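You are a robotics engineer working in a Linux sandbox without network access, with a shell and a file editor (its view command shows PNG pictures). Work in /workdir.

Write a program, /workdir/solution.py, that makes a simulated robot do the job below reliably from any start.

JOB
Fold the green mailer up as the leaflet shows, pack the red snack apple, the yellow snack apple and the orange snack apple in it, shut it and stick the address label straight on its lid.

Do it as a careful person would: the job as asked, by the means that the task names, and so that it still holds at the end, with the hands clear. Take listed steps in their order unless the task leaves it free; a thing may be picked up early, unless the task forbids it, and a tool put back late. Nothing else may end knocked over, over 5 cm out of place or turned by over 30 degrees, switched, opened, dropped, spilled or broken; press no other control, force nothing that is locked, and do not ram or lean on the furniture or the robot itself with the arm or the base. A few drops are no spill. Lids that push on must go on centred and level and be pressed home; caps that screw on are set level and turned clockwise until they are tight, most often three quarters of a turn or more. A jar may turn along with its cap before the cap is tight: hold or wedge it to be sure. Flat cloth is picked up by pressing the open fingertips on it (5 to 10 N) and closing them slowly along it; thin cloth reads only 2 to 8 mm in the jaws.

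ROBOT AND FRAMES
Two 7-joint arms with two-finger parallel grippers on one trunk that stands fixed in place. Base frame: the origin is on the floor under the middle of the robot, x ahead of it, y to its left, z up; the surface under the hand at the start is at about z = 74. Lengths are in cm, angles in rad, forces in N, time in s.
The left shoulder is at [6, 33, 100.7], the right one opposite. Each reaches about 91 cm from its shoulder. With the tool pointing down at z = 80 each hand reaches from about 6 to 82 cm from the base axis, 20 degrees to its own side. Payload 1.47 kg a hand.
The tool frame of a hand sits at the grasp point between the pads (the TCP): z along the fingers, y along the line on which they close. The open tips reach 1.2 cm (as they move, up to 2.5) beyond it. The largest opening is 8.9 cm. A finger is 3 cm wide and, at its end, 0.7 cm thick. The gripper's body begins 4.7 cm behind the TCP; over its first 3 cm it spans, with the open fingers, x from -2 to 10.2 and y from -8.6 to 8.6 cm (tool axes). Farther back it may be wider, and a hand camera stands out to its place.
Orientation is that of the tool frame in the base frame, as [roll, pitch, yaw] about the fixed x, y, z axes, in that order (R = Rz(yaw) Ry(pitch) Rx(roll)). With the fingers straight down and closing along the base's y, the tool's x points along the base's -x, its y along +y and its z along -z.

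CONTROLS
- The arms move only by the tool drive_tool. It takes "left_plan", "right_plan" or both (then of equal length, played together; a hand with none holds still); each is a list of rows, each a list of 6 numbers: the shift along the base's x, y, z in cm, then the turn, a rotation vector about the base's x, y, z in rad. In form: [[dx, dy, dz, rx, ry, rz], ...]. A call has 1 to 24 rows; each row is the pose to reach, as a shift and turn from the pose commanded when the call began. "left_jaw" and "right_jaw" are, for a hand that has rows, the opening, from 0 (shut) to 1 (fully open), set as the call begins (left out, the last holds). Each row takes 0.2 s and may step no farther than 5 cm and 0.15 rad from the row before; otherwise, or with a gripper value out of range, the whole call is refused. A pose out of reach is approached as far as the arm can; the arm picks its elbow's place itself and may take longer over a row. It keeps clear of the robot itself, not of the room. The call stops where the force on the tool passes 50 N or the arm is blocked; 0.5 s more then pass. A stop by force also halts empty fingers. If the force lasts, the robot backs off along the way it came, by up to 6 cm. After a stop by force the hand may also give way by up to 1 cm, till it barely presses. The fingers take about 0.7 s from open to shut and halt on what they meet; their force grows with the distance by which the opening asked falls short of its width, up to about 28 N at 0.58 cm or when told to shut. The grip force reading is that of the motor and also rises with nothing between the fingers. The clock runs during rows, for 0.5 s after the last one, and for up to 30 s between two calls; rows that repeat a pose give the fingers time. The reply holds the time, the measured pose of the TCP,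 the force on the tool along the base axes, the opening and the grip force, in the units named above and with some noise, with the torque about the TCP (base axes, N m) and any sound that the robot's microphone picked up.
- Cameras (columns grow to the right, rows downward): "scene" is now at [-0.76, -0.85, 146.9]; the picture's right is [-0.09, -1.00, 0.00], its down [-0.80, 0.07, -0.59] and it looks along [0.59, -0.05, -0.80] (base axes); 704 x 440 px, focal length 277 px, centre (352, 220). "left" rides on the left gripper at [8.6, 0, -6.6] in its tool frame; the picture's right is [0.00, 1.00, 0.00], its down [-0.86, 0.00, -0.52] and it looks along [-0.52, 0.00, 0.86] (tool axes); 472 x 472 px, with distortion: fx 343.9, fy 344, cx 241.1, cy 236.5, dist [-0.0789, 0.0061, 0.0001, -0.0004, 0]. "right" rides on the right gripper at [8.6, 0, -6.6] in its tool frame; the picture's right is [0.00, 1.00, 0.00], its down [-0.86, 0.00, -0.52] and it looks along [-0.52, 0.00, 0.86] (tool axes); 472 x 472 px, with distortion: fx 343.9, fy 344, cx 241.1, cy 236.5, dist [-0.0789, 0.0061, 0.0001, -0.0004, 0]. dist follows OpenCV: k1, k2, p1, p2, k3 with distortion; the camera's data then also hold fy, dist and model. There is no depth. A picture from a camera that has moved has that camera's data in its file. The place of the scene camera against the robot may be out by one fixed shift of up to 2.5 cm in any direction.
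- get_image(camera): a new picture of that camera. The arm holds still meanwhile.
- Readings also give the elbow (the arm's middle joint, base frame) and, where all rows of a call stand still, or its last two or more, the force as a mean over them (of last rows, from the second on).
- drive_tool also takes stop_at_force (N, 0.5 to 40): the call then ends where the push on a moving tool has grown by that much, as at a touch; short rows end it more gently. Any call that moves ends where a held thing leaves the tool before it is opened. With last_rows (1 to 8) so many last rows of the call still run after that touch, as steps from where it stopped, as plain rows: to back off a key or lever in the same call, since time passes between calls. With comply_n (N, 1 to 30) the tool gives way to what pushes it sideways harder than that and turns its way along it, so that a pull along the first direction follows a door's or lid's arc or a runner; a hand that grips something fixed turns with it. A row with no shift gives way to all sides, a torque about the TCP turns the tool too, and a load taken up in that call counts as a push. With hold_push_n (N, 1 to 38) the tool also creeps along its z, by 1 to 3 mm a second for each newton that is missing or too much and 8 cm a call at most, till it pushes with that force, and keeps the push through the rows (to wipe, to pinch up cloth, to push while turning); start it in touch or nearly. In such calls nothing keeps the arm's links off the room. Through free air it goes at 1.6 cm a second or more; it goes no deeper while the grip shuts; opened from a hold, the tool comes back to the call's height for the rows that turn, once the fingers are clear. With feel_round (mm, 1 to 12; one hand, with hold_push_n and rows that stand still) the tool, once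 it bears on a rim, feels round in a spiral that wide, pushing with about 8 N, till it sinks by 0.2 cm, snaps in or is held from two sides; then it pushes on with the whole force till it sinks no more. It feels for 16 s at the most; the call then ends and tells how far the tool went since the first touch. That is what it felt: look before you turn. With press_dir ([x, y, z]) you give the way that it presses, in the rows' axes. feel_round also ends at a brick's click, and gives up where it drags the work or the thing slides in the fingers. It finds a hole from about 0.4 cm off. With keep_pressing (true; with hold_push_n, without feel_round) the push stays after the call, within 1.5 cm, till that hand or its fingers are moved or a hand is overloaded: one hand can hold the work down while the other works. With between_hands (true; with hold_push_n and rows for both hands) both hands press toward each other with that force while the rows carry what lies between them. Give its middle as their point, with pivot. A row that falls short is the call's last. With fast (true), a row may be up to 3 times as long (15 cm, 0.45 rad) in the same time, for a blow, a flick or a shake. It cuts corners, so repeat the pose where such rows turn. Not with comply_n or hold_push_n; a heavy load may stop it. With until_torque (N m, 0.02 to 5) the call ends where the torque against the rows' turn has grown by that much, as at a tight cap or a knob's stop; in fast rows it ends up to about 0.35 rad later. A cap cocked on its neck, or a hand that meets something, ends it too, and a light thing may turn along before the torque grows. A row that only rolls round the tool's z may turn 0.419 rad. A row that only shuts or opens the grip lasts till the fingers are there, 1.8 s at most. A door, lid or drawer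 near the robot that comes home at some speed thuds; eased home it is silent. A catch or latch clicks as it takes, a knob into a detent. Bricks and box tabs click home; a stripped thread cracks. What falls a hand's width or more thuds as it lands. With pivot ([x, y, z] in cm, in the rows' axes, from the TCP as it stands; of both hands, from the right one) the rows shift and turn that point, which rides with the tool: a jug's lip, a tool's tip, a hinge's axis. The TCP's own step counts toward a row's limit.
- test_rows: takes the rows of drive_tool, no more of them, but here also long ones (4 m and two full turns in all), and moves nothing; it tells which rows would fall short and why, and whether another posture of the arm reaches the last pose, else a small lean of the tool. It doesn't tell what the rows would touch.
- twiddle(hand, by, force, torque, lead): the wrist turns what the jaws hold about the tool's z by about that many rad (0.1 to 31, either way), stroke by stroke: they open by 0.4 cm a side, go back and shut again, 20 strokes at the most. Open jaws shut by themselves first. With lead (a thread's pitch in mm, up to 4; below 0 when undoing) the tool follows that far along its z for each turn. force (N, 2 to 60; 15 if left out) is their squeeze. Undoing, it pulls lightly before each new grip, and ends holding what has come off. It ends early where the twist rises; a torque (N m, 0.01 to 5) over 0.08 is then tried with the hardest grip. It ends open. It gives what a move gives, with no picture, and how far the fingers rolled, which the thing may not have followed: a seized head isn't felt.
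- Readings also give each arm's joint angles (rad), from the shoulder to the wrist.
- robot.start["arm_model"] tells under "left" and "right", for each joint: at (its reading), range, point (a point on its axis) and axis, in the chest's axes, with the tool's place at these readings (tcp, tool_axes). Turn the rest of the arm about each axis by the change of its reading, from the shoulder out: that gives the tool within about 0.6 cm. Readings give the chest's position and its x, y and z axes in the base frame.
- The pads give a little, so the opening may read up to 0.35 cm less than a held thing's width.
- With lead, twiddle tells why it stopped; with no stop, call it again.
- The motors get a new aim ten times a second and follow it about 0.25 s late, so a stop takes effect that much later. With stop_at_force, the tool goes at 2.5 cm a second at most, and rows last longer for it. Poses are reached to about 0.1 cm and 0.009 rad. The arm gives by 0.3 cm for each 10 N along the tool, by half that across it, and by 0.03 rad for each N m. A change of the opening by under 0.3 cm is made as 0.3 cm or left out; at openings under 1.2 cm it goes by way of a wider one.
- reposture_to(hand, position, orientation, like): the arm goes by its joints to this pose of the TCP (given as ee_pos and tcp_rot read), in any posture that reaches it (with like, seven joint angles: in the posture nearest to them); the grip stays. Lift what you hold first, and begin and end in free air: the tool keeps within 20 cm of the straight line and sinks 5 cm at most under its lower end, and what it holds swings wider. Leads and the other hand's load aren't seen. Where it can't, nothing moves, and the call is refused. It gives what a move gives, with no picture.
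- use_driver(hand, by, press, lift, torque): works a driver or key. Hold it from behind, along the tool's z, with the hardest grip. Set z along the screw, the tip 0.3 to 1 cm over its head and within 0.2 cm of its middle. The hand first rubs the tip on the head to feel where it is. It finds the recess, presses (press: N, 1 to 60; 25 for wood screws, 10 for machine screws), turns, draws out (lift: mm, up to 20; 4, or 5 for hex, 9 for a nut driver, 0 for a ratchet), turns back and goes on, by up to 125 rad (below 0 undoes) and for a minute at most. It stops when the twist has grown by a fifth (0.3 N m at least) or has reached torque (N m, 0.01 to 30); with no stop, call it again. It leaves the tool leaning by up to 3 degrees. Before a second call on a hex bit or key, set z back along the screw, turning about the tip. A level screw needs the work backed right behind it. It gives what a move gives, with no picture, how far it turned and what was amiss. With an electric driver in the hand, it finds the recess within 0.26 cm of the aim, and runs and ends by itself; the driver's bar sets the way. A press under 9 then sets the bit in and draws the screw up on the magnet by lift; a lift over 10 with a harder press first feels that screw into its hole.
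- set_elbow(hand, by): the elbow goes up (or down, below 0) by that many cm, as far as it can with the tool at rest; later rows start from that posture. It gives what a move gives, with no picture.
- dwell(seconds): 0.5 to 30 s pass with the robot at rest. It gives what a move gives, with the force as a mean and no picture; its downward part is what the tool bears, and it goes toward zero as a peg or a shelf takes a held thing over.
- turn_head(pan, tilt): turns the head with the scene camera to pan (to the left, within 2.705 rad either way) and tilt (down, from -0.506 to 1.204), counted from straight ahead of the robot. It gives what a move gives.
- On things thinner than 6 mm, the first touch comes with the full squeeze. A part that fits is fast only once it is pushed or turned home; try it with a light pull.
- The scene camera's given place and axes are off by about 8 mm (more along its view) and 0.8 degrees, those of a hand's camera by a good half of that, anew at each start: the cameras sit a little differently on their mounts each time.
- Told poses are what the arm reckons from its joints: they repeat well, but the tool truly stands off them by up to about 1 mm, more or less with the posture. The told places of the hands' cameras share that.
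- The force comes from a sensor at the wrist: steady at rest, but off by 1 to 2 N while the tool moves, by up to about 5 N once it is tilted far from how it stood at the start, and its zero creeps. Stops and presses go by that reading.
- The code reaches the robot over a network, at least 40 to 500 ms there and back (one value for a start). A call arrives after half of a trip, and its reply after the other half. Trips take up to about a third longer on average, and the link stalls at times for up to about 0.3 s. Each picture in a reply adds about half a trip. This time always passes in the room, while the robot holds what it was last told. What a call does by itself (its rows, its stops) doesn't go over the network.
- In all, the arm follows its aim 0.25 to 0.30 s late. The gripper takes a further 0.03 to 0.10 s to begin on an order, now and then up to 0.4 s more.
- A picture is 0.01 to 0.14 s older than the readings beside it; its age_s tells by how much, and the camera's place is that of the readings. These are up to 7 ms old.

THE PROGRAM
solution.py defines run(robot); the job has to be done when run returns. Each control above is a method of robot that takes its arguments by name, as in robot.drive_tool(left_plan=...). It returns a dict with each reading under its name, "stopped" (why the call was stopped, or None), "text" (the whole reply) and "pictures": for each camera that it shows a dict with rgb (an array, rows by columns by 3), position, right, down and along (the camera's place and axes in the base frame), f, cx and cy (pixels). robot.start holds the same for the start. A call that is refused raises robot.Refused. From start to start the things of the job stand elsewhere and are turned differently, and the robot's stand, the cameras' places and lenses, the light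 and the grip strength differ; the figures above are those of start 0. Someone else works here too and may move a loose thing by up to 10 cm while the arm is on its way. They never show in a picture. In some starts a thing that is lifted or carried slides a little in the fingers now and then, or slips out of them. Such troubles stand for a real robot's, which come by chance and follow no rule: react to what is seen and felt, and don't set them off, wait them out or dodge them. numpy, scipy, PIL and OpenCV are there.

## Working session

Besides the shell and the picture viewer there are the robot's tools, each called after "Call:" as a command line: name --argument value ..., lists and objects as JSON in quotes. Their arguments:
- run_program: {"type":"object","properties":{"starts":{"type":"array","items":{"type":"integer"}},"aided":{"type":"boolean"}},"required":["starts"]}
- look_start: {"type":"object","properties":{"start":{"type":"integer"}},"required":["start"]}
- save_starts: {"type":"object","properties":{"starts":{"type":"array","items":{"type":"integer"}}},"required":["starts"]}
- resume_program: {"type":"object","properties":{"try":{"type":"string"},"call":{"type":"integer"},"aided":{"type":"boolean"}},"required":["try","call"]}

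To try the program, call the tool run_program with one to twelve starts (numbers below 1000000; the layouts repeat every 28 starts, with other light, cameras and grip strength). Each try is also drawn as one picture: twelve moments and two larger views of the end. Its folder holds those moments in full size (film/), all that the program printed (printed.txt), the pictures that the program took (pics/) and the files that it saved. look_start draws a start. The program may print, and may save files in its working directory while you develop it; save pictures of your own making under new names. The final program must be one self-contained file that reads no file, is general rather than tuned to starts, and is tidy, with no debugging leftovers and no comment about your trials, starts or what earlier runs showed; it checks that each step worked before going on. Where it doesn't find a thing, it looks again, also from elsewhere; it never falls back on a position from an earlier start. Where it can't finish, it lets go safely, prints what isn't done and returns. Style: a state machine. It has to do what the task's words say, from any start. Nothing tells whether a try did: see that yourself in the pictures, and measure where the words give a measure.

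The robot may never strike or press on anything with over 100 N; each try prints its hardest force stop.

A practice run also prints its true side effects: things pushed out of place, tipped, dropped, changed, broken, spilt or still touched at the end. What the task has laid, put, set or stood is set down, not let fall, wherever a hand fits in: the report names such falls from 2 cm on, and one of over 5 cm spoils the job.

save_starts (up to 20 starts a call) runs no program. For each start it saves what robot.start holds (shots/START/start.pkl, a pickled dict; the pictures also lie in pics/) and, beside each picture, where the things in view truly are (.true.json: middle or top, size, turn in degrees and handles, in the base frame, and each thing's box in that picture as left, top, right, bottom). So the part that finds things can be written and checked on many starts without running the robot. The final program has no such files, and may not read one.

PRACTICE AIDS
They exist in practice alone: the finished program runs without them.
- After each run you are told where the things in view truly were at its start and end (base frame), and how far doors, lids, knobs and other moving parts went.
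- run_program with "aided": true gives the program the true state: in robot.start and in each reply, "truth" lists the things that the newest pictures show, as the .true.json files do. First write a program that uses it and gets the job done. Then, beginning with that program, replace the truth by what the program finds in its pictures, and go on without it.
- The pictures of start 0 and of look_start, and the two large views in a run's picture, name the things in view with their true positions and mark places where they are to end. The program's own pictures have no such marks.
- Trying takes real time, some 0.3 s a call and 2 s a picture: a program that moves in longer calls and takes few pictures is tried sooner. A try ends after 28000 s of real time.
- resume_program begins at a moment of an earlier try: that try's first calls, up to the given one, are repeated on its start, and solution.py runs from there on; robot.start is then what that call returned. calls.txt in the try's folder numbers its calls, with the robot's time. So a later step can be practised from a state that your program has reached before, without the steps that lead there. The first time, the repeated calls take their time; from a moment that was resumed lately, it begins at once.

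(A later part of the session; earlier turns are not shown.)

View /workdir/dev/m.png

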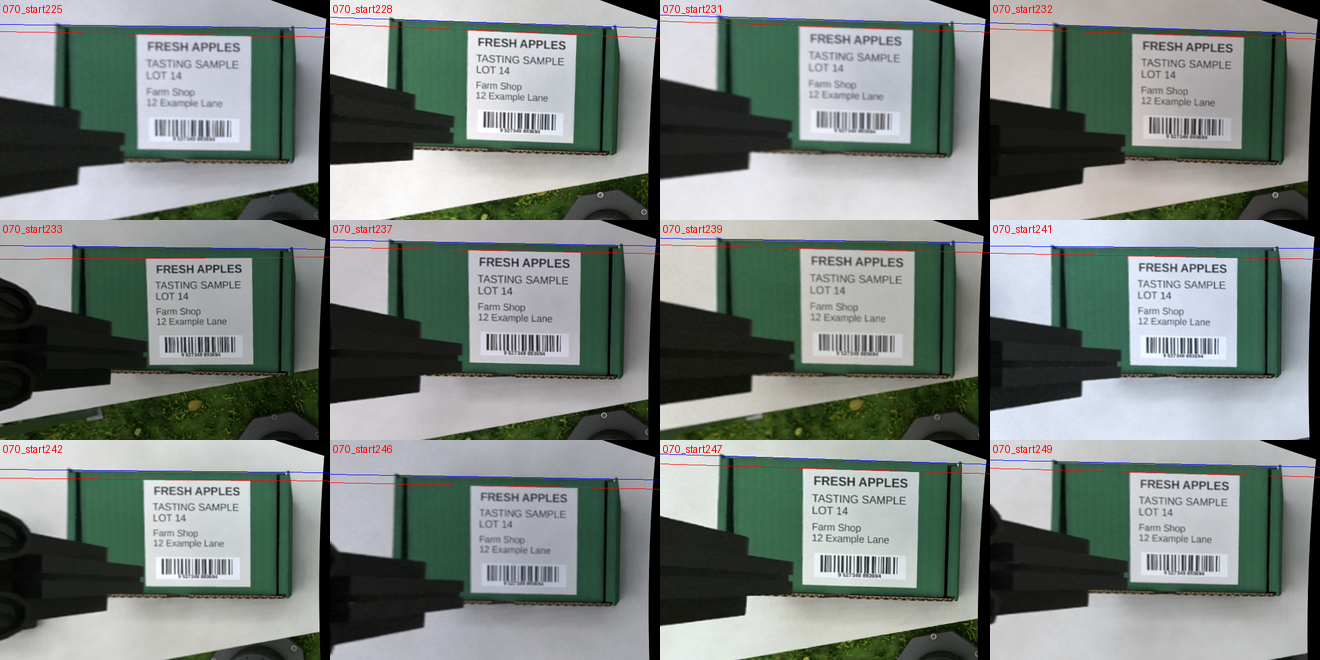

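View /workdir/dev/m2.png

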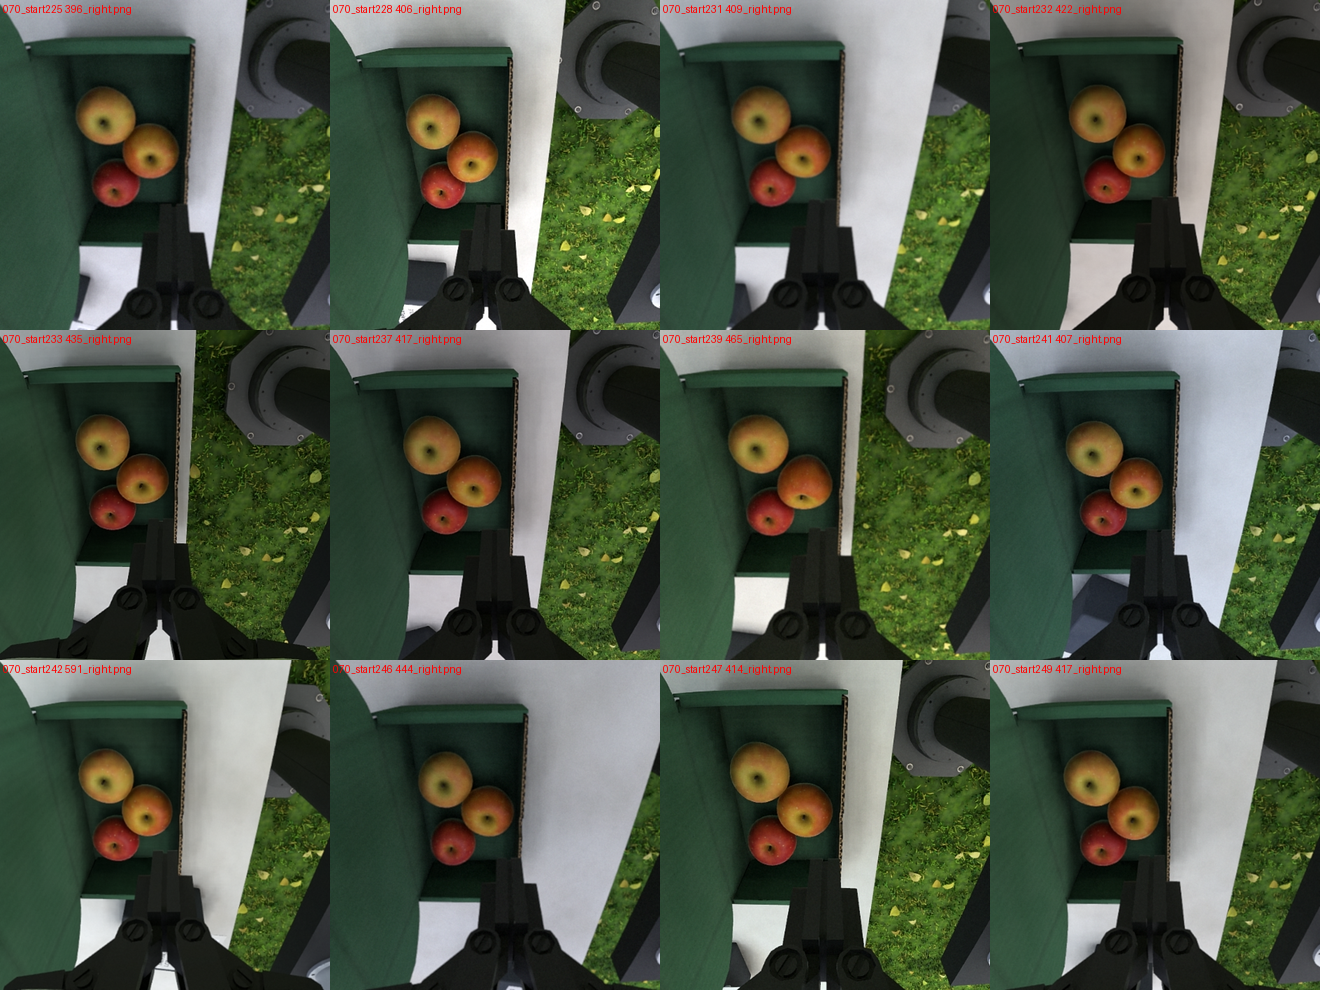

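```bash
cd /workdir; ls runs/070_start225 runs/070_start225/film; OMP_NUM_THREADS=1 timeout 150 python3 dev/hang3.py $(cd runs; ls -d 070_start*)
```

```text
runs/070_start225:
calls.txt
film
film.png
pics
printed.txt
solution.py

runs/070_start225/film:
00_0s.png
01_150s.png
02_341s.png
03_436s.png
04_574s.png
05_673s.png
06_762s.png
07_827s.png
08_907s.png
09_957s.png
10_985s.png
11_1079s.png
070_start225  (55, -1)  -0.16   0.03   0.55 -24.28 -11.64  -3.03 ( 0.05  0.03   0.3) ( 0.05  0.03   0.3)
070_start228  (55, -1)   0.09  -0.08   0.29 -23.09 -10.50  -2.97 ( 0.09 -0.06  -0.2) ( 0.09 -0.06  -0.2)
070_start231  (55, -1)   0.03  -0.02   0.87 -22.92 -11.52  -2.99 ( 0.14  0.07   0.0) ( 0.16  0.07   0.1)
070_start232  (45, -1)   0.27   0.20   0.19 -23.57 -10.73  -2.85 ( 0.04  0.20   0.5) ( 0.05  0.19   0.4)
070_start233  (55, -1)   0.07   0.23   0.36 -21.98 -12.32  -3.19 ( 0.05 -0.14   1.5) ( 0.05 -0.14   1.6)
070_start237  (55, -1)   0.02   0.29   0.72 -23.66 -10.75  -2.83 ( 0.02  0.08   0.1) ( 0.02  0.08   0.0)
070_start239  (55, -1)   0.10   0.00   0.56 -23.02 -10.80  -2.81 ( 0.24 -0.01  -0.4) ( 0.23 -0.01  -0.4)
070_start241  (55, -1)   0.29   0.18   0.76 -24.02 -11.44  -2.82 (-0.01 -0.08  -0.3) ( 0.00 -0.09  -0.2)
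070_start242  (55, 1)    0.19   0.10   0.86 -23.41 -10.96  -3.01 ( 0.07 -0.05   0.2) ( 0.04 -0.05   0.2)
070_start246  (55, -1)   0.22   0.11   0.82 -23.46 -10.45  -2.90 ( 0.03 -0.09   0.1) ( 0.03 -0.10   0.1)
070_start247  (55, -1)   0.07   0.25   2.00 -24.04 -13.43  -3.22 ( 0.16 -0.00   0.7) ( 0.15 -0.01   0.6)
070_start249  (55, -1)   0.14   0.12   0.86 -24.14 -10.95  -2.90 (-0.00 -0.04   0.2) (-0.00 -0.04   0.2)
```

```bash
cd /workdir; python3 - <<'E'
import glob
from PIL import Image, ImageDraw
ds=sorted(glob.glob('runs/070_start*'))
ims=[]
for d in ds:
    f=sorted(glob.glob(d+'/film/11_*.png'))[0]
    im=Image.open(f).convert('RGB'); print(d, im.size, open(d+'/printed.txt').read().strip().splitlines()[-1][:100])
    im=im.resize((520,int(520*im.size[1]/im.size[0])))
    ImageDraw.Draw(im).text((4,4),d[5:],fill=(255,0,0)); ims.append(im)
w,h=ims[0].size
S=Image.new('RGB',(3*w,4*h))
for i,im in enumerate(ims): S.paste(im,((i%3)*w,(i//3)*h))
S.save('dev/ends070.png')
E
cmp solution.py runs/070_start225/solution.py && echo "solution is the one that ran"
```

```text
runs/070_start225 (640, 400) The mailer is folded, packed, shut and labelled.
runs/070_start228 (640, 400) The mailer is folded, packed, shut and labelled.
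runs/070_start231 (640, 400) The mailer is folded, packed, shut and labelled.
runs/070_start232 (640, 400) The mailer is folded, packed, shut and labelled.
runs/070_start233 (640, 400) The mailer is folded, packed, shut and labelled.
runs/070_start237 (640, 400) The mailer is folded, packed, shut and labelled.
runs/070_start239 (640, 400) The mailer is folded, packed, shut and labelled.
runs/070_start241 (640, 400) The mailer is folded, packed, shut and labelled.
runs/070_start242 (640, 400) The mailer is folded, packed, shut and labelled.
runs/070_start246 (640, 400) The mailer is folded, packed, shut and labelled.
runs/070_start247 (640, 400) The mailer is folded, packed, shut and labelled.
runs/070_start249 (640, 400) The mailer is folded, packed, shut and labelled.
solution is the one that ran
```

View /workdir/dev/ends070.png

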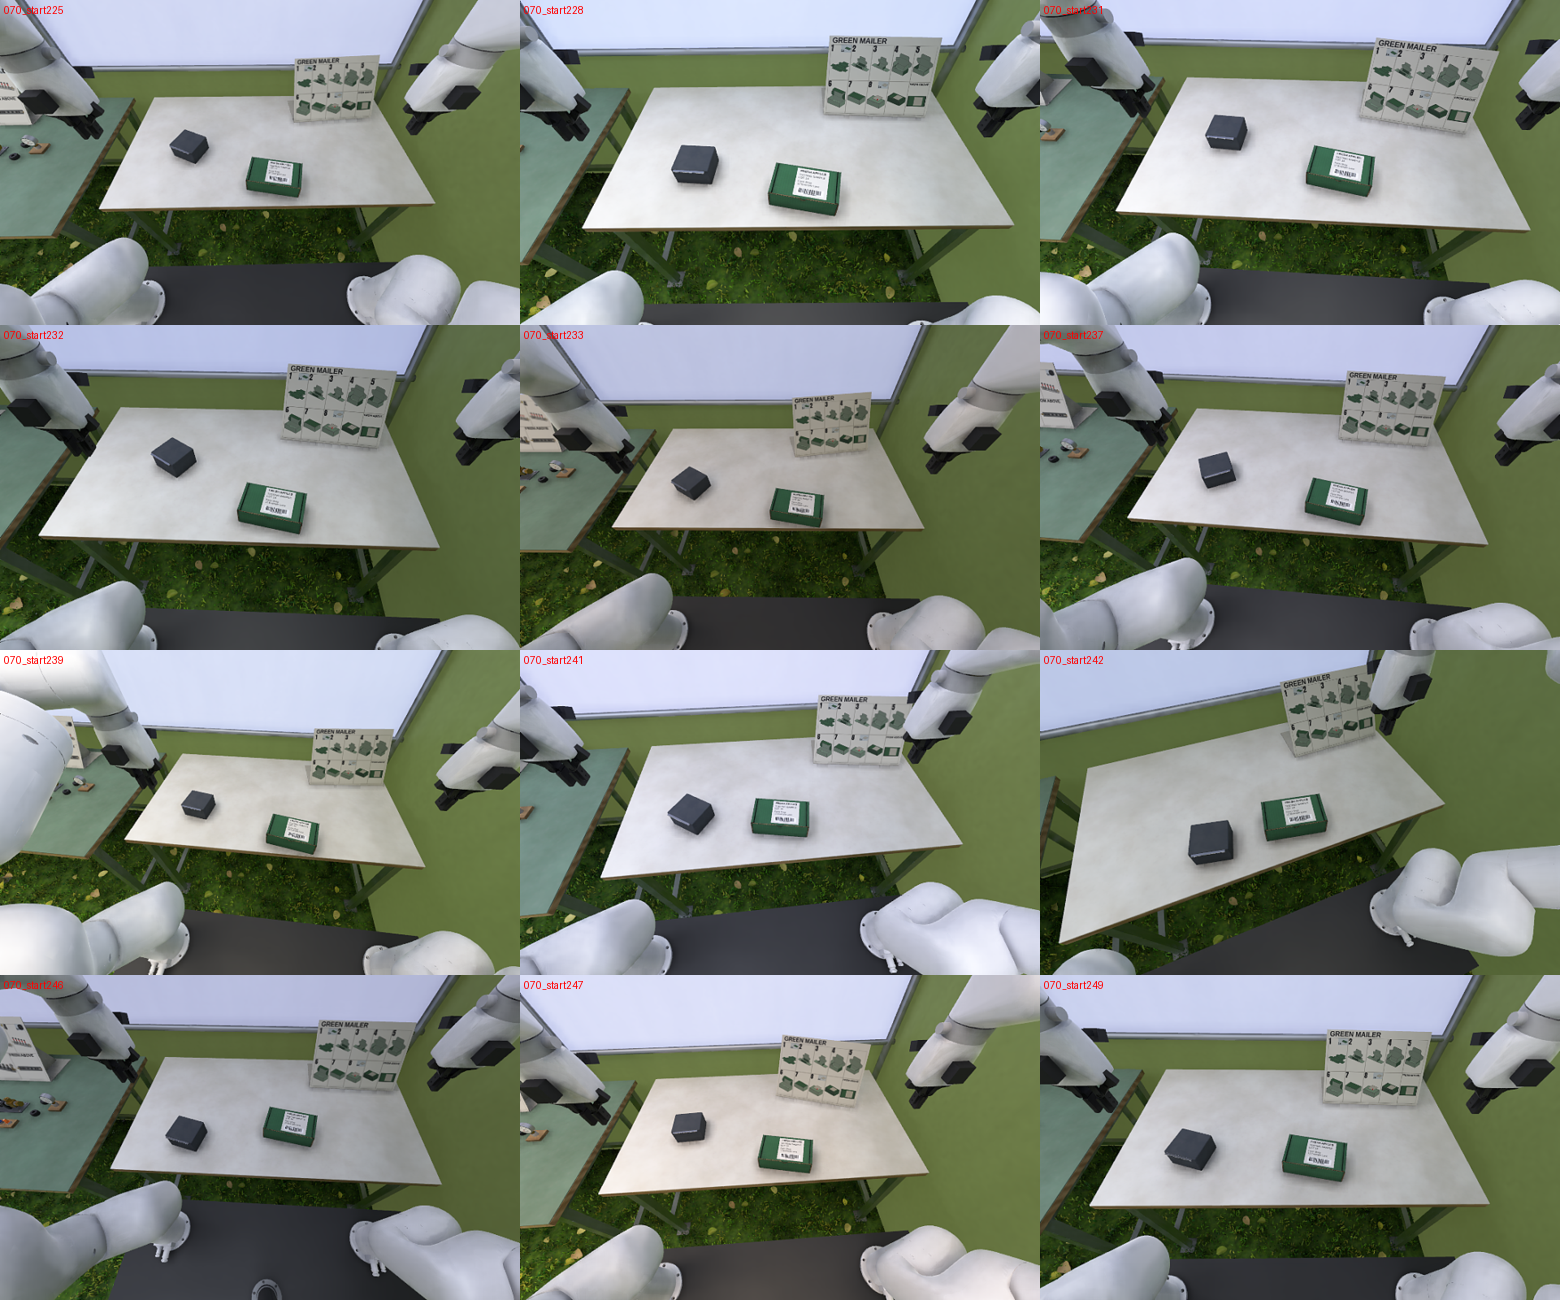

